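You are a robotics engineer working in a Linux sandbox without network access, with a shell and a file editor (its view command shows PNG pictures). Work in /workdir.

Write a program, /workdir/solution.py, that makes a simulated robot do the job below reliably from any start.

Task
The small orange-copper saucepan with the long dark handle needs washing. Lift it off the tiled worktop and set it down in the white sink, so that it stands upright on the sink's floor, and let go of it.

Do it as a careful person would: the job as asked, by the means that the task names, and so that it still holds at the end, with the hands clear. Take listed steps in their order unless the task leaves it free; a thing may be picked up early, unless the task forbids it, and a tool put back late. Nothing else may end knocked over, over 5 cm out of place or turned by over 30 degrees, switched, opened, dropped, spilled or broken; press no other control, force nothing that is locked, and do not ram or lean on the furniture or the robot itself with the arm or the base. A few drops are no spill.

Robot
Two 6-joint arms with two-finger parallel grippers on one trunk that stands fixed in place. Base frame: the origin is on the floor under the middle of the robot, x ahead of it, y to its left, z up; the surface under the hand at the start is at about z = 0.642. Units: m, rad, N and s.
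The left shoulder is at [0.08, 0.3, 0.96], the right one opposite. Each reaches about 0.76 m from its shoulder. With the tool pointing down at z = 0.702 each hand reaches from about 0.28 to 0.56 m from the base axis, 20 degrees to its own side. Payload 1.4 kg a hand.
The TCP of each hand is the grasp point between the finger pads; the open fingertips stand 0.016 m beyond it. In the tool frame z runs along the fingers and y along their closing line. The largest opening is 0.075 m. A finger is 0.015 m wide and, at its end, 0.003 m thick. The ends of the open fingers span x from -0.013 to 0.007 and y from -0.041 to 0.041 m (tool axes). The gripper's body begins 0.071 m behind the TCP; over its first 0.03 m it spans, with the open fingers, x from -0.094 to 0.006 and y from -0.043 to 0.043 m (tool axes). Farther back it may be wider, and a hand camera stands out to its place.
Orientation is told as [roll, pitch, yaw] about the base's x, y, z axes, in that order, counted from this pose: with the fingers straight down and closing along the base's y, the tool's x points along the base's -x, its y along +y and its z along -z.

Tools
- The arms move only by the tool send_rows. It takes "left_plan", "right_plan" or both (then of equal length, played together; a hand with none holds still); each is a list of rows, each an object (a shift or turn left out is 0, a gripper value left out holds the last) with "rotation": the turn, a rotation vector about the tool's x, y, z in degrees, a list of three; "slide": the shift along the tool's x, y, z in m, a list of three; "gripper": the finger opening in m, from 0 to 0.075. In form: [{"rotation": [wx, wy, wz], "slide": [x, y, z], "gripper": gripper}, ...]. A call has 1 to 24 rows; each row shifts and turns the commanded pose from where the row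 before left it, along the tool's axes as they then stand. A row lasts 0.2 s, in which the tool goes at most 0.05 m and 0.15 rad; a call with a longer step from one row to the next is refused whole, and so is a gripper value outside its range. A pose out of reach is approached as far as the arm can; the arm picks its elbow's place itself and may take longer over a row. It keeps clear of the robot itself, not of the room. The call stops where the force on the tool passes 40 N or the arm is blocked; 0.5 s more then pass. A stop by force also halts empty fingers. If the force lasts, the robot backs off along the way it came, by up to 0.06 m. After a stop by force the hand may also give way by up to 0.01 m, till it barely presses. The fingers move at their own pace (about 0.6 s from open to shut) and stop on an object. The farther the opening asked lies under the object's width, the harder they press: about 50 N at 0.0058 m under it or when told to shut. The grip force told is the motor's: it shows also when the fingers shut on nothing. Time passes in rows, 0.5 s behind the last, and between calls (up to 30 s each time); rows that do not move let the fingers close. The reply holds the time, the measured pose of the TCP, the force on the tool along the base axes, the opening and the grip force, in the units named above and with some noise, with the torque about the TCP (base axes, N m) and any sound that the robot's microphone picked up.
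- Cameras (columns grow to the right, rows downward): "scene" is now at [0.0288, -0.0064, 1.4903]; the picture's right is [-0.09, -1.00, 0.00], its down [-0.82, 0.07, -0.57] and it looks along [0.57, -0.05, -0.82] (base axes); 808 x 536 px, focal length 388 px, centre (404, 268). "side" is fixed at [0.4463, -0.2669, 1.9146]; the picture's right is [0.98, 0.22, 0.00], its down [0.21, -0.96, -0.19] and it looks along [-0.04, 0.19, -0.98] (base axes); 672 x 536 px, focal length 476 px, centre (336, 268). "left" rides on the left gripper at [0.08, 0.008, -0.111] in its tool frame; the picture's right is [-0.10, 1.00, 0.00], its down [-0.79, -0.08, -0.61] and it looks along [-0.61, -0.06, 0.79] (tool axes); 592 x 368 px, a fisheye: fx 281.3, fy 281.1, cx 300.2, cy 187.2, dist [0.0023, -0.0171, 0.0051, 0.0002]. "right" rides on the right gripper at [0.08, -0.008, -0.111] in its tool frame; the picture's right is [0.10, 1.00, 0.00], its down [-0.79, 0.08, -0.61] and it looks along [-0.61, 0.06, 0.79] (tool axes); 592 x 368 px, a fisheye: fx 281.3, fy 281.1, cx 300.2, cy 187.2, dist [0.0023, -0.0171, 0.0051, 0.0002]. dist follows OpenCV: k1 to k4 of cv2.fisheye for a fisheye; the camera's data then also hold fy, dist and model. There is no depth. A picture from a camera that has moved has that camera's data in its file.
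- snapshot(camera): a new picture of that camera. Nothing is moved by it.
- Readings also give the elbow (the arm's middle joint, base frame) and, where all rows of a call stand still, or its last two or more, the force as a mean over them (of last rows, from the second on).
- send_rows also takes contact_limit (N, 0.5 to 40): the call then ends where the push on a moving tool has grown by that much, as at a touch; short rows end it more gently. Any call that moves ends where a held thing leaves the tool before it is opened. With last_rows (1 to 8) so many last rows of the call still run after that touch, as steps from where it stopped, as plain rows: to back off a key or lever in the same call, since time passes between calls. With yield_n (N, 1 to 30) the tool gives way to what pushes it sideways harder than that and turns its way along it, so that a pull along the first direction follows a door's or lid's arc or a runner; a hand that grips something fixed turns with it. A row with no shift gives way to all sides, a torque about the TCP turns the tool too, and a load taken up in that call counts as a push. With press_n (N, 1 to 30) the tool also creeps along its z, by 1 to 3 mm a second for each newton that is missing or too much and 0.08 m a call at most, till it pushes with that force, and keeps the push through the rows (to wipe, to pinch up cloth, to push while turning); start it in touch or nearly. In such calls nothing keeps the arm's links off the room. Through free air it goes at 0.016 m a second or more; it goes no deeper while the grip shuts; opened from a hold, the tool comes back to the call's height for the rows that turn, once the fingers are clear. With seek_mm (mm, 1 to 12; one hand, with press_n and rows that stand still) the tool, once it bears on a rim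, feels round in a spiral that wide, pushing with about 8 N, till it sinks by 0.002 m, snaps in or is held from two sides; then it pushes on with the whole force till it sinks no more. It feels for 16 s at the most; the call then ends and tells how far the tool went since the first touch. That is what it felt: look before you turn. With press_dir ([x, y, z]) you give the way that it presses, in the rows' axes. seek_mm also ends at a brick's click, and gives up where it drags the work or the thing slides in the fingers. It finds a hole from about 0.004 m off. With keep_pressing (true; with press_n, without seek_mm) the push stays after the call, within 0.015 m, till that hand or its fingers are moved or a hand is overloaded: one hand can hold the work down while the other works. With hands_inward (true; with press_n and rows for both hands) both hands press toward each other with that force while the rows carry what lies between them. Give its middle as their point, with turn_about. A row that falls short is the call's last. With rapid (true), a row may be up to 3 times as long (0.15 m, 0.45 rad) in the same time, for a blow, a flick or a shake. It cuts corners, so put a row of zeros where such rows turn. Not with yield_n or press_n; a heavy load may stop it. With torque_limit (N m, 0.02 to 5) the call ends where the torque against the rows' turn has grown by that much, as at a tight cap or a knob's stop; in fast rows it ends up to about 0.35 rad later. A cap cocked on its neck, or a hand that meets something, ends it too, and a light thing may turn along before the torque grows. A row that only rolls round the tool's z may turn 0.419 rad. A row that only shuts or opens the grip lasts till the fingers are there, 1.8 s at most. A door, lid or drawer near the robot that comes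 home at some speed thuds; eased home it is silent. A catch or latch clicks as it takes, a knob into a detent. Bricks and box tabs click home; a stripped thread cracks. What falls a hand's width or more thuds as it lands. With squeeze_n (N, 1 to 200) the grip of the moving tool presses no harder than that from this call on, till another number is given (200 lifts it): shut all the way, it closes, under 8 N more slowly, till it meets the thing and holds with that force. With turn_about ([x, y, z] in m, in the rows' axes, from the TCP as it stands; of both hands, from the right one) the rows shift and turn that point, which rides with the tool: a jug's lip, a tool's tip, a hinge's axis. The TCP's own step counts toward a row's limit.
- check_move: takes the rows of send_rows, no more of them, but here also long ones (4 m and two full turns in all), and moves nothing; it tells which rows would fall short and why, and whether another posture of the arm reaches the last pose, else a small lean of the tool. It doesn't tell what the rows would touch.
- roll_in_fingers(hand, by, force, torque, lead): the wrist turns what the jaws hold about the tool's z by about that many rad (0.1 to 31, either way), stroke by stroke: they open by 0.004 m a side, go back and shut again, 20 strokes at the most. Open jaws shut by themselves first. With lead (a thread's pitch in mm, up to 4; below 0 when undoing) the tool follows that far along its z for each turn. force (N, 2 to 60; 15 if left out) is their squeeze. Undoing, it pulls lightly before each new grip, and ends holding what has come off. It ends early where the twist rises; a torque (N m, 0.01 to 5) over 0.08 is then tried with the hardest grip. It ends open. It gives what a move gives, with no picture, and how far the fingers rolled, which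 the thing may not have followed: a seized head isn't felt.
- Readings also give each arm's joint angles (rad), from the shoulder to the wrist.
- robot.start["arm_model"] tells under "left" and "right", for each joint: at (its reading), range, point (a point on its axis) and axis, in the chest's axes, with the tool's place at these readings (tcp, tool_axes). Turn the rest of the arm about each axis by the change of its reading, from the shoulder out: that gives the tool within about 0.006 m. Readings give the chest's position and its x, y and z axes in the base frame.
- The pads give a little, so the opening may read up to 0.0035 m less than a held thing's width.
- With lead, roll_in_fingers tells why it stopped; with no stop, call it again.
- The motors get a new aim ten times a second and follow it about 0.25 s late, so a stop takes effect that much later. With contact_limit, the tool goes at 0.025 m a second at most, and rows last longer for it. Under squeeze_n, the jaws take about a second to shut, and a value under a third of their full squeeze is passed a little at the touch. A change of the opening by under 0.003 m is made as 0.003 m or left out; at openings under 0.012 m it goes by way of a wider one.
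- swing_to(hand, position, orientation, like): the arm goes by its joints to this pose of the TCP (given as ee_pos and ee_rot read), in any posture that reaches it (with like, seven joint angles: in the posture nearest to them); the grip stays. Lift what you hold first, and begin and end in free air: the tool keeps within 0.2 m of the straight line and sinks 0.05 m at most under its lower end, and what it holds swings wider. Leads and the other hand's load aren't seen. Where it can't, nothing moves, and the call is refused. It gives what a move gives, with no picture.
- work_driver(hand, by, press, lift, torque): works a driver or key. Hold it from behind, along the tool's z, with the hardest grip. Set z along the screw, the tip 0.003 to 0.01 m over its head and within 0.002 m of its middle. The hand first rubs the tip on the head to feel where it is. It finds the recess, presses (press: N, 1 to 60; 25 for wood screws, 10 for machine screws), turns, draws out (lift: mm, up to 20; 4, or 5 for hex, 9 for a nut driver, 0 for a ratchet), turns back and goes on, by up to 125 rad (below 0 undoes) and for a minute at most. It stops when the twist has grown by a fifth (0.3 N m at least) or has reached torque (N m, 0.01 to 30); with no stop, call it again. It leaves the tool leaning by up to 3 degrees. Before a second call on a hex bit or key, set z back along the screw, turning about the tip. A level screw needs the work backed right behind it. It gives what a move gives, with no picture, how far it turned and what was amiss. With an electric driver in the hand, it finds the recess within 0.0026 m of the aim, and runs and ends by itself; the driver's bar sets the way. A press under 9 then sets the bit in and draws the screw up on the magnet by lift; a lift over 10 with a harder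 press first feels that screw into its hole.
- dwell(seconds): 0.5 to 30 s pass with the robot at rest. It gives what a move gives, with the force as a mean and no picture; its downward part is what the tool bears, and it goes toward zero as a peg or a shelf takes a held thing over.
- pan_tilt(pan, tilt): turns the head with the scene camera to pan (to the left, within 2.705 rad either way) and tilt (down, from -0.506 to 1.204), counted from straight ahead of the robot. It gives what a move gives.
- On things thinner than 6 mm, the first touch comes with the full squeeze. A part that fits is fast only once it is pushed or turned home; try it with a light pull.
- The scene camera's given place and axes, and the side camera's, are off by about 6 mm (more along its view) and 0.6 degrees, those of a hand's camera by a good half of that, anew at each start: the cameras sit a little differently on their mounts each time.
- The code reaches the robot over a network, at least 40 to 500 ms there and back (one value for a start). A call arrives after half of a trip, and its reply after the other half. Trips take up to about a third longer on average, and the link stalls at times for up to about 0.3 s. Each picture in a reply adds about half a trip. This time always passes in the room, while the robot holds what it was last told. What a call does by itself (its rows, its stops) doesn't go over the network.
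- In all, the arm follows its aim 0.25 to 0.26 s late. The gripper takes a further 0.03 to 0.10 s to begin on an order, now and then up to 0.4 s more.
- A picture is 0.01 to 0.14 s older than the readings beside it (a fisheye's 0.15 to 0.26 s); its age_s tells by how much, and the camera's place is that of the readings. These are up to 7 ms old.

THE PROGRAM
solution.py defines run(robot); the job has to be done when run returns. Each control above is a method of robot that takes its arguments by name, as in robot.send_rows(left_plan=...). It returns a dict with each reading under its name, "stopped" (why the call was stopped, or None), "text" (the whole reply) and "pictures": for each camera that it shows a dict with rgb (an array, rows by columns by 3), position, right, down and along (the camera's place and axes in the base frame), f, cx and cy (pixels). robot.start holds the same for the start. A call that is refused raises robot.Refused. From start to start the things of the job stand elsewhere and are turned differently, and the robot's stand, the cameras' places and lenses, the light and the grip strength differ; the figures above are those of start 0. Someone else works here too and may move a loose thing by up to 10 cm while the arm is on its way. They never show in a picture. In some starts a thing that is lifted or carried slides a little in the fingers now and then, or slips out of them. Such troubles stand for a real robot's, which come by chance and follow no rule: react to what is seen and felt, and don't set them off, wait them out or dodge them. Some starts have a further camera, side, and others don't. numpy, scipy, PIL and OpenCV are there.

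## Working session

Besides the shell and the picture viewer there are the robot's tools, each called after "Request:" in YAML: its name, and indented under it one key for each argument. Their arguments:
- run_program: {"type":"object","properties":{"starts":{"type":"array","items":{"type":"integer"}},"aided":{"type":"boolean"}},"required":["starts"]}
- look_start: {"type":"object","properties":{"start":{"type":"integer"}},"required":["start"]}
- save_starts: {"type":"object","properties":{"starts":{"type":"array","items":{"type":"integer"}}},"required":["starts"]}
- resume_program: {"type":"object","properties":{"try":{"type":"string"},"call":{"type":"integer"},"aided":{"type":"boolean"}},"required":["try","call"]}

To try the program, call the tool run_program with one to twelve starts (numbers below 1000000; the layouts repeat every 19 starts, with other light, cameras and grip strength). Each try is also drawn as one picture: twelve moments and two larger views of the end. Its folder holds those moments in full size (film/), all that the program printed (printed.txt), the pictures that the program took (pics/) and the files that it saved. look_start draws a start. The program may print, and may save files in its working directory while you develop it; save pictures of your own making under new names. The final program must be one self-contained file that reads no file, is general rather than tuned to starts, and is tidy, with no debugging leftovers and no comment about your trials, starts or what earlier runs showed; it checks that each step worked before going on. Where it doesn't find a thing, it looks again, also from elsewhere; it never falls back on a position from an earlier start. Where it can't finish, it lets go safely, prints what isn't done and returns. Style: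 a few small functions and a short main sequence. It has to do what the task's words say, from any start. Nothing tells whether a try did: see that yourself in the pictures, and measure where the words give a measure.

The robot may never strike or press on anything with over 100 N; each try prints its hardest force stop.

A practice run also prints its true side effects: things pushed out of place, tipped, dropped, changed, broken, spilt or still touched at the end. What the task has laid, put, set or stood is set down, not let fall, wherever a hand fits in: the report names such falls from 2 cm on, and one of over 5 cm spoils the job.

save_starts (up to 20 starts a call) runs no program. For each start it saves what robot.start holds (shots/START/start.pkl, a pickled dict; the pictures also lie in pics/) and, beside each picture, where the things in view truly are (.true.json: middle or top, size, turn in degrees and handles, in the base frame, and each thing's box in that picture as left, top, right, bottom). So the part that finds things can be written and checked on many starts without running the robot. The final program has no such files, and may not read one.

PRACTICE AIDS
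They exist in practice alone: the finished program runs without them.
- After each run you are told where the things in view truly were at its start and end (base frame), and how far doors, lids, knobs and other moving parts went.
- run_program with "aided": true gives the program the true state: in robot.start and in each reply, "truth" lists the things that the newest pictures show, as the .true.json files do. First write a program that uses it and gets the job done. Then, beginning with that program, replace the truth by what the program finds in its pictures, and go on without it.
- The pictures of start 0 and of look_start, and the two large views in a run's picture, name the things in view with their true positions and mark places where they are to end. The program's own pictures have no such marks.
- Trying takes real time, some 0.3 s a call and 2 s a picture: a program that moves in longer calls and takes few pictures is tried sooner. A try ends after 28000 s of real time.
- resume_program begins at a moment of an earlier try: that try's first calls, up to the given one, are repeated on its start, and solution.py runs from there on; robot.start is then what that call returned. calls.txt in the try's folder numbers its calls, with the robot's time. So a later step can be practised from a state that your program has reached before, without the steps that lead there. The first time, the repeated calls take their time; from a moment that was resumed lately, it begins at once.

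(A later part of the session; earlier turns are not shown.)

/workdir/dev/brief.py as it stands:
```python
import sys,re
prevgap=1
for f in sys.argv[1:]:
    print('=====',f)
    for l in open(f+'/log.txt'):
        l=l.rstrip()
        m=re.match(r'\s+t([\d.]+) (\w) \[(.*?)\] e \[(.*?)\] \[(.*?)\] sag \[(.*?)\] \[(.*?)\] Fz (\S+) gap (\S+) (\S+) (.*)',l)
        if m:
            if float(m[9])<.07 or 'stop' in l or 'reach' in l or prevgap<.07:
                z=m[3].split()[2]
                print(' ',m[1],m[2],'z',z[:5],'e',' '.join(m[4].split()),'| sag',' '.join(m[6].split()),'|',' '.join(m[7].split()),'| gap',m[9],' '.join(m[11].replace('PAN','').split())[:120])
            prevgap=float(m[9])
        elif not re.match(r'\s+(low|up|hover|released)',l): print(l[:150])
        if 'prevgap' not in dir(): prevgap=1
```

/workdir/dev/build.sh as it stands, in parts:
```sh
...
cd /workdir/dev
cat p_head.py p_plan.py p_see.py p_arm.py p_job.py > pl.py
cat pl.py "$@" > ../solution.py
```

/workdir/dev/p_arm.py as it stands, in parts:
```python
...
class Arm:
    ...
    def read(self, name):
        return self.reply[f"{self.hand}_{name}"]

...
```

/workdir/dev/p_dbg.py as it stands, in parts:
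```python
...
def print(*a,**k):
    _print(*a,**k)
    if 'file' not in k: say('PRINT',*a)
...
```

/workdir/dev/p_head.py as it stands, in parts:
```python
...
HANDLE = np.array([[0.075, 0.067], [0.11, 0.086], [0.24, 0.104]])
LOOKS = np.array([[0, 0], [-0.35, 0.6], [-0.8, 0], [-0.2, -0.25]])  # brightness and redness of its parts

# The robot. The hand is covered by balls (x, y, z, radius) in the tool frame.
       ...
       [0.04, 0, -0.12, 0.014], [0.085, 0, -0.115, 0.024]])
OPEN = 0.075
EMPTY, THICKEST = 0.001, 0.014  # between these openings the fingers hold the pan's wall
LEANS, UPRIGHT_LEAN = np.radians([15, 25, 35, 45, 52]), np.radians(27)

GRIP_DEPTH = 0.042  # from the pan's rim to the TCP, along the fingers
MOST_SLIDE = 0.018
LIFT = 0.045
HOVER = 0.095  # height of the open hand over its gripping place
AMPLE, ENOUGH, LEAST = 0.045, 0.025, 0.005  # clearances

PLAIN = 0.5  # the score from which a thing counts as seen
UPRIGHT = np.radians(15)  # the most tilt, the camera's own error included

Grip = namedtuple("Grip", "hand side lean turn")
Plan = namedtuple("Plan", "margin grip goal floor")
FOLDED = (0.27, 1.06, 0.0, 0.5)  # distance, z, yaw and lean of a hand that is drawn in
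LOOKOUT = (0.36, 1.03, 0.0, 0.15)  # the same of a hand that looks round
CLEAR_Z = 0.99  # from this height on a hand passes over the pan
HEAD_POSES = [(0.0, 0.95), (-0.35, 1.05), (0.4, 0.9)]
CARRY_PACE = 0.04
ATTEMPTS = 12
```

```bash
cd /workdir; ls runs | tail -14; for s in 58 60 62 66; do echo == $s; python3 dev/brief.py runs/013_start$s | cut -c1-220 | head -60; done
```

```text
012_start55
012_start56
013_start57
013_start58
013_start59
013_start60
013_start61
013_start62
013_start63
013_start64
013_start65
013_start66
013_start67
013_start68
== 58
===== runs/013_start58
    fit scene  [0.543 0.22  0.855] [ 1. -4.] 0.80 around  PAN [0.537 0.216] 175 tilt 0 pitch 0 low 0.860
PLAN [0.539 0.219 3.037] (np.float64(0.028), 'left', -1, array([ 15., 120.]), array([-0.12,  0.43]), -119, 0.86) sink [ 0.572 -0.297  0.01 ]
    fit left  [0.566 0.152 0.866] [-2. -1.] 0.71 around [0.539 0.219 0.86 ] PAN [0.562 0.146] 177 tilt 0 pitch 0 low 0.860
PRINT Starting afresh: the pan is not where it was.
    fit scene  [0.56  0.147 0.864] [ 0. -2.] 0.80 around  PAN [0.562 0.146] 177 tilt 0 pitch 0 low 0.860
PLAN [0.563 0.148 3.089] (np.float64(0.03), 'left', 1, array([ 35., 140.]), array([-0.12,  0.43]), -109, 0.86) sink [ 0.572 -0.297  0.01 ]
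    fit left  [0.566 0.147 0.867] [-4. -1.] 0.76 around [0.563 0.148 0.86 ] PAN [0.562 0.146] 177 tilt 0 pitch 0 low 0.860
    fit left  [0.564 0.147 0.867] [-4. -2.] 0.77 around [0.566 0.147 0.867] PAN [0.562 0.146] 177 tilt 0 pitch 0 low 0.860
    fit left  [0.562 0.153 0.867] [-4. -1.] 0.76 around [0.564 0.147 0.867] PAN [0.562 0.146] 177 tilt 0 pitch 0 low 0.860
  66.5 l z 0.901 e 0 -4 11 | sag 0 4 -11 | 0 1 0 | gap 0.0048 [0.561 0.147] 176 tilt 0 pitch 0 low 0.860
  67.6 l z 0.929 e 3 -6 -16 | sag -3 6 16 | 0 1 0 | gap 0.0046 [0.558 0.149] 176 tilt 0 pitch 0 low 0.860
  69.0 l z 0.957 e -4 10 -13 | sag 1 -4 29 | 0 -3 0 | gap 0.0045 [0.543 0.172] 175 tilt 4 pitch 1 low 0.883
  70.1 l z 0.957 e -3 6 -9 | sag 3 -9 38 | 0 -5 0 | gap 0.0045 [0.544 0.168] 175 tilt 3 pitch -1 low 0.888
  70.9 l z 0.957 e -2 2 -4 | sag 4 -10 42 | 0 -6 0 | gap 0.0045 [0.545 0.164] 175 tilt 2 pitch -1 low 0.894
    fit left UP sunk 4 [0.548 0.169 0.904] [-4. -2.] 0.79 around [0.547 0.163 0.893] PAN [0.545 0.164] 175 tilt 2 pitch -1 low 0.894
  75.5 l z 0.921 e -13 9 13 | sag 21 -8 17 | 4 -4 -5 | gap 0.0045 [0.433 0.134] -114 tilt 11 pitch -11 low 0.868
  77.0 l z 0.911 e -8 2 3 | sag 8 -2 -3 | 1 -1 -2 | gap 0.0042 [0.441 0.127] -112 tilt 6 pitch -6 low 0.860
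  77.9 l z 0.911 e -8 2 3 | sag 8 -2 -3 | 1 -1 -2 | gap 0.0042 [0.441 0.127] -112 tilt 6 pitch -6 low 0.860
  78.8 l z 0.903 e -7 0 9 | sag 7 0 -9 | 0 -1 -2 | gap 0.0042 [0.443 0.126] -112 tilt 5 pitch -5 low 0.860
  79.6 l z 0.903 e -7 0 9 | sag 7 0 -9 | 0 -1 -2 | gap 0.0042 [0.443 0.126] -112 tilt 5 pitch -5 low 0.860
  81.2 l z 0.903 e -1 -2 6 | sag 1 2 -6 | 0 0 0 | gap 0.075 [0.446 0.131] -111 tilt 0 pitch 0 low 0.860
    fit scene  [0.451 0.135 0.854] [ 1. -4.] 0.77 around  PAN [0.446 0.131] -111 tilt 0 pitch 0 low 0.860
PLAN [ 0.447  0.134 -1.937] (0.045, 'right', 1, array([ 45., 140.]), array([0.06, 0.18]), -89, 0.642) sink [ 0.572 -0.297  0.01 ]
    fit right  [0.448 0.131 0.857] [ 2. -1.] 0.81 around [0.447 0.134 0.86 ] PAN [0.446 0.131] -111 tilt 0 pitch 0 low 0.860
    fit right  [0.447 0.13  0.857] [1. 0.] 0.80 around [0.448 0.131 0.857] PAN [0.446 0.131] -111 tilt 0 pitch 0 low 0.860
    fit right  [0.448 0.127 0.857] [4. 4.] 0.77 around [0.447 0.13  0.857] PAN [0.446 0.131] -111 tilt 0 pitch 0 low 0.860
  111.0 r z 0.903 e -6 6 5 | sag 6 -6 -5 | 1 0 -1 | gap 0.0076 [0.441 0.128] -116 tilt 2 pitch 0 low 0.860
  112.1 r z 0.928 e -1 7 -18 | sag 1 -7 18 | 1 -1 -2 | gap 0.0076 [0.434 0.125] -116 tilt 1 pitch 1 low 0.860
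  113.5 r z 0.953 e -16 -8 -35 | sag 16 2 53 | 1 -7 0 | gap 0.0077 [0.41 0.11] -114 tilt 7 pitch 7 low 0.867
  115.4 r z 0.953 e 4 0 46 | sag 8 -2 8 | 1 -1 0 | gap 0.0 [0.415 0.129] -112 tilt 0 pitch 0 low 0.860 stopped in row 3 (right hand): the held thing left the tool; the comma
PRINT Starting afresh: stopped in row 3 (right hand): the held thing left the tool; the commanded pose is now the measured one.
  120.8 r z 1.06 e 144 153 2 | sag -144 -153 -2 | 22 0 41 | gap 0.0 [0.415 0.129] -112 tilt 0 pitch 0 low 0.860
  123.1 r z 1.06 e 1 0 2 | sag -1 0 -2 | 0 0 0 | gap 0.0 [0.415 0.129] -112 tilt 0 pitch 0 low 0.860
  124.8 r z 1.06 e 1 0 2 | sag -1 0 -2 | 0 0 0 | gap 0.075 [0.415 0.129] -112 tilt 0 pitch 0 low 0.860
    fit scene  [0.414 0.131 0.864] [-0. -2.] 0.77 around  PAN [0.415 0.129] -112 tilt 0 pitch 0 low 0.860
PLAN [ 0.416  0.131 -1.963] (np.float64(0.043), 'right', 1, array([ 35., 160.]), array([0.04, 0.18]), -99, 0.642) sink [ 0.572 -0.297  0.01 ]
    fit right  [0.415 0.129 0.857] [ 1. -1.] 0.78 around [0.416 0.131 0.86 ] PAN [0.415 0.129] -112 tilt 0 pitch 0 low 0.860
    fit right  [0.418 0.13  0.856] [ 2. -1.] 0.78 around [0.415 0.129 0.857] PAN [0.415 0.129] -112 tilt 0 pitch 0 low 0.860
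    fit right  [0.413 0.128 0.86 ] [2. 2.] 0.74 around [0.418 0.13  0.856] PAN [0.415 0.129] -112 tilt 0 pitch 0 low 0.860
  144.9 r z 0.894 e 0 1 7 | sag 0 -1 -7 | 1 0 -1 | gap 0.0039 [0.41 0.125] -117 tilt 4 pitch -1 low 0.861
  145.9 r z 0.92 e -12 -4 -18 | sag 12 4 18 | 2 -3 -1 | gap 0.0039 [0.401 0.117] -116 tilt 4 pitch 3 low 0.861
  147.4 r z 0.947 e -5 0 -14 | sag 16 3 32 | 2 -5 -1 | gap 0.0039 [0.416 0.114] -117 tilt 4 pitch 2 low 0.891
  148.2 r z 0.947 e 1 -3 -12 | sag 14 5 44 | 2 -7 -1 | gap 0.016 [0.422 0.114] -114 tilt 9 pitch -4 low 0.869
PRINT Starting afresh: the pan slipped out.
  149.8 r z 0.947 e 14 2 25 | sag 0 0 7 | 0 -1 0 | gap 0.075 [0.437 0.127] -101 tilt 0 pitch 0 low 0.860
    fit scene  [0.444 0.131 0.855] [ 0. -3.] 0.75 around  PAN [0.437 0.127] -101 tilt 0 pitch 0 low 0.860
PLAN [ 0.44  0.13 -1.78] (0.045, 'right', 1, array([ 45., 150.]), array([0.06, 0.18]), -99, 0.642) sink [ 0.572 -0.297  0.01 ]
    fit right  [0.442 0.13  0.857] [3. 0.] 0.76 around [0.44 0.13 0.86] PAN [0.437 0.127] -101 tilt 0 pitch 0 low 0.860
    fit right  [0.443 0.129 0.855] [3. 0.] 0.76 around [0.442 0.13  0.857] PAN [0.437 0.127] -101 tilt 0 pitch 0 low 0.860
    fit right  [0.442 0.125 0.855] [1. 6.] 0.68 around [0.443 0.129 0.855] PAN [0.437 0.127] -101 tilt 0 pitch 0 low 0.860
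  180.4 r z 0.899 e -3 2 5 | sag 3 -2 -5 | 1 1 -1 | gap 0.009 [0.435 0.127] -102 tilt 4 pitch -1 low 0.861
  181.4 r z 0.924 e -3 6 -17 | sag 3 -6 17 | 2 -1 -2 | gap 0.0074 [0.431 0.125] -98 tilt 6 pitch -4 low 0.861
  182.8 r z 0.949 e -15 -14 -34 | sag 17 8 51 | 3 -8 -2 | gap 0.0074 [0.414 0.097] -97 tilt 4 pitch 2 low 0.872
  184.1 r z 0.949 e -5 -6 -4 | sag 18 10 57 | 2 -9 -2 | gap 0.0069 [0.421 0.103] -96 tilt 11 pitch -5 low 0.893
    fit right UP sunk 11 [0.44  0.106 0.886] [-4.  4.] 0.73 around [0.425 0.105 0.88 ] PAN [0.421 0.103] -96 tilt 11 pitch -5 low 0.893
  188.9 r z 0.696 e -25 -1 14 | sag 42 11 44 | 4 -9 -7 | gap 0.005 [ 0.602 -0.119] -90 tilt 22 pitch -19 low 0.647
  190.7 r z 0.686 e -3 4 14 | sag 3 -4 -14 | 1 0 -2 | gap 0.0048 [ 0.628 -0.113] -88 tilt 22 pitch -16 low 0.644
  191.6 r z 0.686 e -3 3 14 | sag 3 -3 -14 | 1 0 -3 | gap 0.0048 [ 0.628 -0.113] -88 tilt 22 pitch -16 low 0.644
  192.4 r z 0.694 e -2 3 7 | sag 2 -3 -7 | 1 0 -3 | gap 0.0048 [ 0.628 -0.113] -88 tilt 22 pitch -16 low 0.644
== 60
===== runs/013_start60
    fit scene  [0.336 0.309 0.857] [ 1. -4.] 0.75 around  PAN [0.341 0.302] -92 tilt 0 pitch 0 low 0.860
PLAN [ 0.335  0.307 -1.623] (np.float64(0.038), 'left', 1, array([25., 90.]), array([-0.09,  0.43]), -30, 0.86) sink [ 0.528 -0.292  0.005]
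    fit left  [0.401 0.326 0.842] [4. 1.] 0.81 around [0.335 0.307 0.86 ] PAN [0.428 0.323] -93 tilt 0 pitch 0 low 0.860
PRINT Starting afresh: the pan is not where it was.
    fit scene  [0.43  0.331 0.859] [ 0. -5.] 0.66 around  PAN [0.436 0.325] -92 tilt 0 pitch 0 low 0.860
PLAN [ 0.429  0.331 -1.623] (np.float64(0.036), 'left', 1, array([ 25., 100.]), array([-0.09,  0.43]), -40, 0.86) sink [ 0.528 -0.292  0.005]
    fit left  [0.441 0.329 0.842] [3. 0.] 0.79 around [0.429 0.331 0.86 ] PAN [0.436 0.325] -92 tilt 0 pitch 0 low 0.860
    fit left  [0.446 0.325 0.839] [ 2. -1.] 0.77 around [0.441 0.329 0.842] PAN [0.436 0.325] -92 tilt 0 pitch 0 low 0.860
    fit left  [0.441 0.32  0.846] [4. 2.] 0.79 around [0.446 0.325 0.839] PAN [0.436 0.325] -92 tilt 0 pitch 0 low 0.860
  61.5 l z 0.879 e 1 10 3 | sag -1 -10 -3 | 1 0 -1 | gap 0.0059 [0.437 0.329] -91 tilt 5 pitch 5 low 0.860
  62.5 l z 0.903 e -10 8 -19 | sag 10 -8 19 | 2 -3 -1 | gap 0.0059 [0.423 0.329] -91 tilt 5 pitch 4 low 0.860
  63.6 l z 0.927 e -10 6 -5 | sag 18 -13 25 | 4 -5 -2 | gap 0.0059 [0.417 0.332] -90 tilt 5 pitch 5 low 0.899
    fit left UP sunk -9 [0.423 0.328 0.891] [-2.  4.] 0.73 around [0.417 0.329 0.866] PAN [0.417 0.332] -90 tilt 5 pitch 5 low 0.899
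  67.4 l z 0.892 e -5 19 12 | sag 24 -14 11 | 6 -1 -5 | gap 0.0059 [0.42 0.157] -37 tilt 3 pitch -1 low 0.873
  68.8 l z 0.882 e -9 15 10 | sag 9 -15 -10 | 3 3 -2 | gap 0.0059 [0.419 0.155] -36 tilt 3 pitch 1 low 0.860
  69.6 l z 0.882 e -9 15 10 | sag 9 -15 -10 | 3 3 -2 | gap 0.0059 [0.419 0.155] -36 tilt 3 pitch 1 low 0.860
  70.4 l z 0.882 e -9 15 10 | sag 9 -15 -10 | 3 3 -2 | gap 0.0059 [0.419 0.155] -36 tilt 3 pitch 1 low 0.860
  72.0 l z 0.882 e 1 5 6 | sag -1 -5 -6 | 0 1 0 | gap 0.0749 [0.417 0.154] -33 tilt 0 pitch 0 low 0.860
    fit scene  [0.416 0.163 0.854] [ 0. -3.] 0.72 around  PAN [0.417 0.154] -33 tilt 0 pitch 0 low 0.860
PLAN [ 0.412  0.162 -0.602] (np.float64(0.04), 'right', 1, array([ 35., 100.]), array([0.04, 0.09]), -110, 0.642) sink [ 0.528 -0.292  0.005]
    fit right  [0.418 0.18  0.871] [ 5. -4.] 0.69 around [0.412 0.162 0.86 ] PAN [0.417 0.154] -33 tilt 0 pitch 0 low 0.860
    fit right  [0.418 0.18  0.87 ] [ 6. -5.] 0.71 around [0.418 0.18  0.871] PAN [0.417 0.154] -33 tilt 0 pitch 0 low 0.860
    fit right  [0.417 0.175 0.868] [ 3. -3.] 0.70 around [0.418 0.18  0.87 ] PAN [0.417 0.154] -33 tilt 0 pitch 0 low 0.860
  102.9 r z 0.901 e 2 3 -4 | sag -2 -3 4 | 1 0 -1 | gap 0.0066 [0.416 0.157] -28 tilt 1 pitch 1 low 0.861
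  103.9 r z 0.922 e -1 4 -23 | sag 1 -4 23 | 1 -2 -2 | gap 0.0062 [0.411 0.152] -27 tilt 0 pitch 0 low 0.860
  105.2 r z 0.943 e -13 -13 -30 | sag 13 8 53 | 4 -8 -3 | gap 0.0062 [0.397 0.131] -26 tilt 3 pitch -1 low 0.871
  106.4 r z 0.943 e -6 -4 1 | sag 14 9 53 | 4 -9 -3 | gap 0.0062 [0.402 0.138] -26 tilt 2 pitch 1 low 0.903
    fit right UP sunk -10 [0.403 0.162 0.911] [2. 2.] 0.68 around [0.398 0.155 0.885] PAN [0.402 0.138] -26 tilt 2 pitch 1 low 0.903
  112.6 r z 0.69 e -7 -4 22 | sag 18 -6 29 | 2 -5 -1 | gap 0.0055 [ 0.555 -0.207] -99 tilt 16 pitch 7 low 0.668
  114.4 r z 0.68 e -12 2 0 | sag 12 -2 0 | 0 -4 0 | gap 0.0055 [ 0.552 -0.201] -98 tilt 9 pitch 5 low 0.643
  115.2 r z 0.68 e -12 2 0 | sag 12 -2 0 | 0 -4 0 | gap 0.0055 [ 0.552 -0.201] -98 tilt 9 pitch 5 low 0.643
  116.0 r z 0.672 e -12 3 7 | sag 12 -3 -7 | 0 -4 1 | gap 0.0055 [ 0.553 -0.201] -98 tilt 9 pitch 5 low 0.643
  116.7 r z 0.672 e -12 3 8 | sag 12 -3 -8 | 0 -4 1 | gap 0.0055 [ 0.553 -0.201] -98 tilt 9 pitch 5 low 0.643
  118.3 r z 0.672 e 3 2 3 | sag -3 -2 -3 | 0 0 0 | gap 0.0749 [ 0.562 -0.21 ] -103 tilt 0 pitch 0 low 0.641
    fit scene  [ 0.559 -0.197  0.641] [ 1. -1.] 0.67 around  PAN [ 0.562 -0.21 ] -103 tilt 0 pitch 0 low 0.641
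PRINT The saucepan stands upright in the sink.
== 62
===== runs/013_start62
    fit scene  [0.386 0.246 0.846] [ 2. -4.] 0.75 around  PAN [0.383 0.248] 63 tilt 0 pitch 0 low 0.860
PLAN [0.378 0.241 1.1  ] (np.float64(0.025), 'left', -1, array([ 25., -90.]), array([-0.14,  0.42]), 120, 0.86) sink [ 0.562 -0.257 -0.005]
    fit left  [0.446 0.236 0.851] [0. 0.] 0.77 around [0.378 0.241 0.86 ] PAN [0.44  0.236] 61 tilt 0 pitch 0 low 0.860
PRINT Starting afresh: the pan is not where it was.
    fit scene  [0.445 0.235 0.842] [ 0. -5.] 0.76 around  PAN [0.44  0.236] 61 tilt 0 pitch 0 low 0.860
PLAN [0.434 0.229 1.073] (np.float64(0.025), 'left', -1, array([  25., -100.]), array([-0.14,  0.42]), 130, 0.86) sink [ 0.562 -0.257 -0.005]
    fit left  [0.449 0.236 0.849] [ 2. -3.] 0.79 around [0.434 0.229 0.86 ] PAN [0.44  0.236] 61 tilt 0 pitch 0 low 0.860
    fit left  [0.445 0.236 0.852] [ 0. -2.] 0.78 around [0.449 0.236 0.849] PAN [0.44  0.236] 61 tilt 0 pitch 0 low 0.860
    fit left  [0.445 0.236 0.852] [0. 0.] 0.75 around [0.445 0.236 0.852] PAN [0.44  0.236] 61 tilt 0 pitch 0 low 0.860
  68.5 l z 0.886 e 1 -3 6 | sag -1 3 -6 | -1 1 0 | gap 0.0058 [0.441 0.233] 57 tilt 2 pitch 1 low 0.860
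  69.6 l z 0.911 e -8 -3 -15 | sag 8 3 15 | -3 -2 1 | gap 0.0058 [0.429 0.234] 57 tilt 3 pitch -1 low 0.860
  70.9 l z 0.936 e -17 0 -10 | sag 24 3 25 | -5 -5 3 | gap 0.0058 [0.419 0.239] 58 tilt 5 pitch -1 low 0.888
  72.0 l z 0.936 e -6 1 -4 | sag 28 2 31 | -6 -7 3 | gap 0.0058 [0.425 0.239] 57 tilt 3 pitch 1 low 0.898
    fit left UP sunk -1 [0.435 0.239 0.894] [3. 1.] 0.76 around [0.427 0.242 0.877] PAN [0.425 0.239] 57 tilt 3 pitch 1 low 0.898
  76.2 l z 0.901 e 13 18 26 | sag -2 15 14 | -3 -3 3 | gap 0.0058 [0.435 0.17 ] 127 tilt 8 pitch 6 low 0.894
  78.1 l z 0.891 e 5 -1 4 | sag -5 1 -4 | -1 0 1 | gap 0.0058 [0.428 0.158] 127 tilt 1 pitch 1 low 0.863
  79.0 l z 0.891 e 4 -1 4 | sag -4 1 -4 | 0 0 1 | gap 0.0058 [0.428 0.158] 127 tilt 1 pitch 1 low 0.863
  80.0 l z 0.883 e 4 -1 11 | sag -4 1 -11 | -1 0 2 | gap 0.0058 [0.428 0.158] 127 tilt 1 pitch 0 low 0.862
  80.9 l z 0.883 e 4 0 11 | sag -4 0 -11 | -1 0 2 | gap 0.0058 [0.428 0.158] 127 tilt 1 pitch 0 low 0.862
  82.8 l z 0.883 e 3 0 8 | sag -3 0 -8 | -1 0 1 | gap 0.0749 [0.427 0.159] 127 tilt 1 pitch -1 low 0.859
    fit scene  [0.427 0.155 0.854] [-4. -4.] 0.73 around  PAN [0.427 0.159] 127 tilt 1 pitch -1 low 0.859
PLAN [0.423 0.153 2.225] (np.float64(0.036), 'right', 1, array([ 35., -50.]), array([0.02, 0.  ]), 110, 0.642) sink [ 0.562 -0.257 -0.005]
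    fit right  [0.435 0.173 0.871] [ 1. -5.] 0.70 around [0.423 0.153 0.86 ] PAN [0.427 0.159] 127 tilt 1 pitch -1 low 0.859
    fit right  [0.435 0.171 0.87 ] [ 1. -5.] 0.71 around [0.435 0.173 0.871] PAN [0.427 0.159] 127 tilt 1 pitch -1 low 0.859
    fit right  [0.43  0.172 0.871] [ 1. -4.] 0.64 around [0.435 0.171 0.87 ] PAN [0.427 0.159] 127 tilt 1 pitch -1 low 0.859
  117.0 r z 0.907 e 6 -4 5 | sag -6 4 -5 | -1 0 1 | gap 0.0058 [0.428 0.159] 127 tilt 1 pitch -1 low 0.859
  118.1 r z 0.932 e 2 -6 -17 | sag -2 6 17 | 0 -2 0 | gap 0.0054 [0.427 0.156] 127 tilt 2 pitch -1 low 0.860
  119.4 r z 0.956 e -9 -12 -21 | sag 7 18 38 | 2 -7 -2 | gap 0.0054 [0.419 0.147] 126 tilt 7 pitch 0 low 0.872
  120.7 r z 0.956 e -4 -5 -21 | sag 8 20 60 | 3 -10 -4 | gap 0.0054 [0.424 0.156] 127 tilt 4 pitch 1 low 0.874
  121.9 r z 0.956 e -3 -2 3 | sag 8 19 59 | 3 -9 -4 | gap 0.0054 [0.429 0.159] 128 tilt 2 pitch 2 low 0.901
    fit right UP sunk 0 [0.431 0.172 0.915] [ 1. -4.] 0.73 around [0.428 0.171 0.899] PAN [0.427 0.157] 127 tilt 2 pitch 1 low 0.902
  128.0 r z 0.703 e -18 0 21 | sag 30 13 26 | 3 -6 -5 | gap 0.0054 [ 0.556 -0.268] 107 tilt 6 pitch 5 low 0.670
  129.9 r z 0.693 e -9 -9 -2 | sag 9 9 2 | 0 -2 -1 | gap 0.0054 [ 0.566 -0.274] 108 tilt 2 pitch 2 low 0.643
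  130.9 r z 0.693 e -9 -9 -2 | sag 9 9 2 | 0 -2 -1 | gap 0.0054 [ 0.566 -0.274] 108 tilt 2 pitch 2 low 0.643
  131.8 r z 0.685 e -4 -10 2 | sag 4 10 -2 | -1 -2 -1 | gap 0.0054 [ 0.57 -0.274] 108 tilt 1 pitch 1 low 0.642
  132.7 r z 0.677 e -1 -10 8 | sag 1 10 -8 | -1 -2 0 | gap 0.0058 [ 0.574 -0.274] 108 tilt 0 pitch 0 low 0.641
  133.7 r z 0.677 e -1 -10 8 | sag 1 10 -8 | -1 -2 0 | gap 0.0054 [ 0.574 -0.274] 108 tilt 0 pitch 0 low 0.641
  135.4 r z 0.677 e -1 -6 2 | sag 1 6 -2 | 0 -1 0 | gap 0.0749 [ 0.574 -0.274] 108 tilt 0 pitch 0 low 0.641
    fit scene  [ 0.565 -0.28   0.642] [ 0. -3.] 0.74 around  PAN [ 0.574 -0.274] 108 tilt 0 pitch 0 low 0.641
PRINT The saucepan stands upright in the sink.
== 66
===== runs/013_start66
    fit scene  [0.428 0.436 0.852] [ 2. -4.] 0.71 around  PAN [0.434 0.436] -115 tilt 0 pitch 0 low 0.860
PLAN [ 0.423  0.431 -2.016] (np.float64(0.036), 'left', -1, array([35., 60.]), array([-0.11,  0.43]), -20, 0.86) sink [ 0.508 -0.252  0.005]
    fit left  [0.444 0.433 0.856] [ 4. -4.] 0.81 around [0.423 0.431 0.86 ] PAN [0.434 0.436] -115 tilt 0 pitch 0 low 0.860
    fit left  [0.445 0.431 0.856] [ 4. -3.] 0.79 around [0.444 0.433 0.856] PAN [0.434 0.436] -115 tilt 0 pitch 0 low 0.860
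    fit left  [0.441 0.431 0.861] [ 1. -1.] 0.76 around [0.445 0.431 0.856] PAN [0.434 0.436] -115 tilt 0 pitch 0 low 0.860
  45.3 l z 0.901 e 0 6 2 | sag 0 -6 -2 | 1 0 -1 | gap 0.0069 [0.435 0.437] -116 tilt 0 pitch 0 low 0.860
  46.4 l z 0.924 e -10 -2 -12 | sag 10 2 12 | -2 -1 2 | gap 0.0067 [0.422 0.439] -116 tilt 4 pitch 3 low 0.860
  47.6 l z 0.947 e -6 2 -10 | sag 15 0 23 | -4 -3 4 | gap 0.0067 [0.419 0.453] -115 tilt 4 pitch 2 low 0.886
  48.7 l z 0.947 e -3 3 -2 | sag 18 -3 26 | -4 -4 5 | gap 0.0067 [0.421 0.454] -115 tilt 2 pitch 1 low 0.898
    fit left UP sunk 0 [0.431 0.45  0.902] [3. 0.] 0.79 around [0.427 0.453 0.886] PAN [0.422 0.453] -116 tilt 2 pitch 1 low 0.898
  53.2 l z 0.912 e -4 11 17 | sag 6 10 16 | -1 -4 1 | gap 0.0067 [0.388 0.184] -22 tilt 9 pitch -9 low 0.881
  54.7 l z 0.902 e -6 7 6 | sag 6 -7 -6 | 2 0 -1 | gap 0.0067 [0.384 0.181] -21 tilt 5 pitch -5 low 0.860
  55.6 l z 0.902 e -6 8 6 | sag 6 -8 -6 | 2 0 -1 | gap 0.0067 [0.384 0.181] -21 tilt 5 pitch -5 low 0.860
  56.5 l z 0.902 e -6 8 6 | sag 6 -8 -6 | 2 0 -1 | gap 0.0067 [0.384 0.181] -21 tilt 5 pitch -5 low 0.860
  58.1 l z 0.902 e 1 1 5 | sag -1 -1 -5 | 0 0 0 | gap 0.075 [0.379 0.183] -21 tilt 0 pitch 0 low 0.860
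    fit scene  [0.371 0.181 0.855] [ 0. -3.] 0.68 around  PAN [0.379 0.183] -21 tilt 0 pitch 0 low 0.860
PLAN [ 0.369  0.18  -0.367] (np.float64(0.04), 'right', 1, array([35., 90.]), array([0.04, 0.09]), -100, 0.642) sink [ 0.508 -0.252  0.005]
    fit right  [0.399 0.24  0.847] [-4.  1.] 0.76 around [0.369 0.18  0.86 ] PAN [0.388 0.273] -21 tilt 0 pitch 0 low 0.860
PRINT Starting afresh: the pan is not where it was.
    fit scene  [0.38  0.274 0.855] [ 0. -2.] 0.73 around  PAN [0.388 0.273] -21 tilt 0 pitch 0 low 0.860
PLAN [ 0.377  0.272 -0.393] (np.float64(0.034), 'right', 1, array([52., 90.]), array([0.06, 0.09]), -120, 0.642) sink [ 0.508 -0.252  0.005]
    fit right  [0.407 0.263 0.845] [-1.  0.] 0.74 around [0.377 0.272 0.86 ] PAN [0.388 0.273] -21 tilt 0 pitch 0 low 0.860
    fit right  [0.401 0.264 0.845] [-2.  1.] 0.74 around [0.407 0.263 0.845] PAN [0.388 0.273] -21 tilt 0 pitch 0 low 0.860
    fit right  [0.394 0.266 0.855] [ 0. -2.] 0.75 around [0.401 0.264 0.845] PAN [0.388 0.273] -21 tilt 0 pitch 0 low 0.860
  114.8 r z 0.909 e 1 -2 3 | sag -1 2 -3 | 0 1 -1 | gap 0.0083 [0.387 0.271] -23 tilt 0 pitch 0 low 0.860
  116.1 r z 0.933 e -2 2 -20 | sag 2 -2 20 | 1 0 -1 | gap 0.008 [0.38 0.261] -22 tilt 0 pitch 0 low 0.860
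  117.6 r z 0.957 e -13 -15 -39 | sag 15 13 58 | 2 -8 -2 | gap 0.0074 [0.363 0.228] -20 tilt 1 pitch -1 low 0.860
  118.8 r z 0.957 e -13 -15 -24 | sag 23 21 84 | 3 -13 -3 | gap 0.0076 [0.362 0.228] -20 tilt 4 pitch -2 low 0.871
  119.9 r z 0.957 e -6 -5 -9 | sag 24 20 96 | 3 -15 -3 | gap 0.0076 [0.37 0.237] -20 tilt 7 pitch -2 low 0.886
  120.8 r z 0.957 e -2 0 4 | sag 24 18 92 | 4 -14 -3 | gap 0.0076 [0.373 0.243] -20 tilt 9 pitch -1 low 0.897
    fit right UP sunk 13 [0.388 0.239 0.896] [6. 2.] 0.80 around [0.384 0.237 0.893] PAN [0.373 0.243] -20 tilt 9 pitch -1 low 0.897
  127.5 r z 0.704 e 1 -18 55 | sag 14 -7 30 | 2 -4 0 | gap 0.0076 [ 0.561 -0.175] -116 tilt 16 pitch -1 low 0.692
  130.0 r z 0.694 e -8 -1 4 | sag 8 1 -4 | 0 -1 2 | gap 0.0069 [ 0.555 -0.16 ] -115 tilt 6 pitch 1 low 0.643
  130.8 r z 0.694 e -8 -2 5 | sag 8 2 -5 | 0 -1 2 | gap 0.0069 [ 0.555 -0.16 ] -115 tilt 6 pitch 1 low 0.643
  131.7 r z 0.694 e -8 -2 5 | sag 8 2 -5 | 0 -1 2 | gap 0.0069 [ 0.555 -0.16 ] -115 tilt 6 pitch 1 low 0.643
  134.2 r z 0.694 e -8 0 5 | sag 8 0 -5 | 0 -1 2 | gap 0.075 [ 0.556 -0.162] -116 tilt 0 pitch 0 low 0.641
    fit scene  [ 0.542 -0.166  0.643] [0. 0.] 0.72 around  PAN [ 0.556 -0.162] -116 tilt 0 pitch 0 low 0.641
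PRINT The saucepan stands upright in the sink.
```

```bash
cd /workdir/dev; mkdir -p bak3; cp p_*.py bak3/; python3 - <<'EOF'
import re
def sub(fn, old, new):
    s=open(fn).read()
    assert s.count(old)==1, (fn, old, s.count(old))
    open(fn,'w').write(s.replace(old,new))

import glob
src={f:open(f).read() for f in ['p_head.py','p_plan.py','p_see.py','p_arm.py','p_job.py']}
def where(old):
    return [f for f in src if old in open(f).read()][0]
def rep(old,new): sub(where(old),old,new)

rep('''LOOKS = np.array([[0, 0], [-0.35, 0.6], [-0.8, 0], [-0.2, -0.25]])  # brightness and redness of its parts
''','''# Brightness and redness of its surroundings, outer wall, inner wall and floor.
LOOKS = np.array([[0, 0], [-0.35, 0.6], [-0.8, 0], [-0.2, -0.25]])
''')
s=open('p_head.py').read()
i=s.index('OPEN = 0.075')
s=s[:i]+'''OPEN = 0.075
EMPTY, THICKEST = 0.001, 0.014  # between these openings the fingers hold the pan's wall
FOLDED = (0.27, 1.06, 0.0, 0.5)  # distance, z, yaw and lean of a hand that is drawn in
LOOKOUT = (0.36, 1.03, 0.0, 0.15)  # the same of a hand that looks round
HEAD_POSES = [(0.0, 0.95), (-0.35, 1.05), (0.4, 0.9)]

# Gripping and carrying.
LEANS, UPRIGHT_LEAN = np.radians([15, 25, 35, 45, 52]), np.radians(27)
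GRIP_DEPTH = 0.042  # from the pan's rim to the TCP, along the fingers
MOST_SLIDE = 0.018  # a pan that has sunk farther in the fingers is gripped anew
HOVER = 0.095  # height of the open hand over its gripping place
LIFT = 0.045  # height of the carried pan over the worktop
CLEAR_Z = 0.99  # from this height on a hand passes over the pan
CARRY_PACE = 0.04
AMPLE, ENOUGH, LEAST = 0.045, 0.025, 0.005  # clearances
ATTEMPTS = 12

# Seeing.
PLAIN = 0.5  # the score from which a thing counts as seen
UPRIGHT = np.radians(15)  # the most tilt, the camera's own error included

Grip = namedtuple("Grip", "hand side lean turn")
Plan = namedtuple("Plan", "margin grip goal floor")
'''
old=open('p_head.py').read()
tail=old[old.index('ATTEMPTS = 12')+len('ATTEMPTS = 12\n'):] if 'ATTEMPTS = 12' in old else None
print(repr(tail))
print(old[i:])
EOF
grep -n "FOLDED =\|ATTEMPTS =\|geometry" p_*.py
```

```text
''
OPEN = 0.075
EMPTY, THICKEST = 0.001, 0.014  # between these openings the fingers hold the pan's wall
LEANS, UPRIGHT_LEAN = np.radians([15, 25, 35, 45, 52]), np.radians(27)

GRIP_DEPTH = 0.042  # from the pan's rim to the TCP, along the fingers
MOST_SLIDE = 0.018
LIFT = 0.045
HOVER = 0.095  # height of the open hand over its gripping place
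AMPLE, ENOUGH, LEAST = 0.045, 0.025, 0.005  # clearances

PLAIN = 0.5  # the score from which a thing counts as seen
UPRIGHT = np.radians(15)  # the most tilt, the camera's own error included

Grip = namedtuple("Grip", "hand side lean turn")
Plan = namedtuple("Plan", "margin grip goal floor")
FOLDED = (0.27, 1.06, 0.0, 0.5)  # distance, z, yaw and lean of a hand that is drawn in
LOOKOUT = (0.36, 1.03, 0.0, 0.15)  # the same of a hand that looks round
CLEAR_Z = 0.99  # from this height on a hand passes over the pan
HEAD_POSES = [(0.0, 0.95), (-0.35, 1.05), (0.4, 0.9)]
CARRY_PACE = 0.04
ATTEMPTS = 12

p_head.py:61:FOLDED = (0.27, 1.06, 0.0, 0.5)  # distance, z, yaw and lean of a hand that is drawn in
p_head.py:66:ATTEMPTS = 12
p_plan.py:3:# ---------------------------------------------------------------- geometry
p_plan_v1.py:3:# ---------------------------------------------------------------- geometry
```

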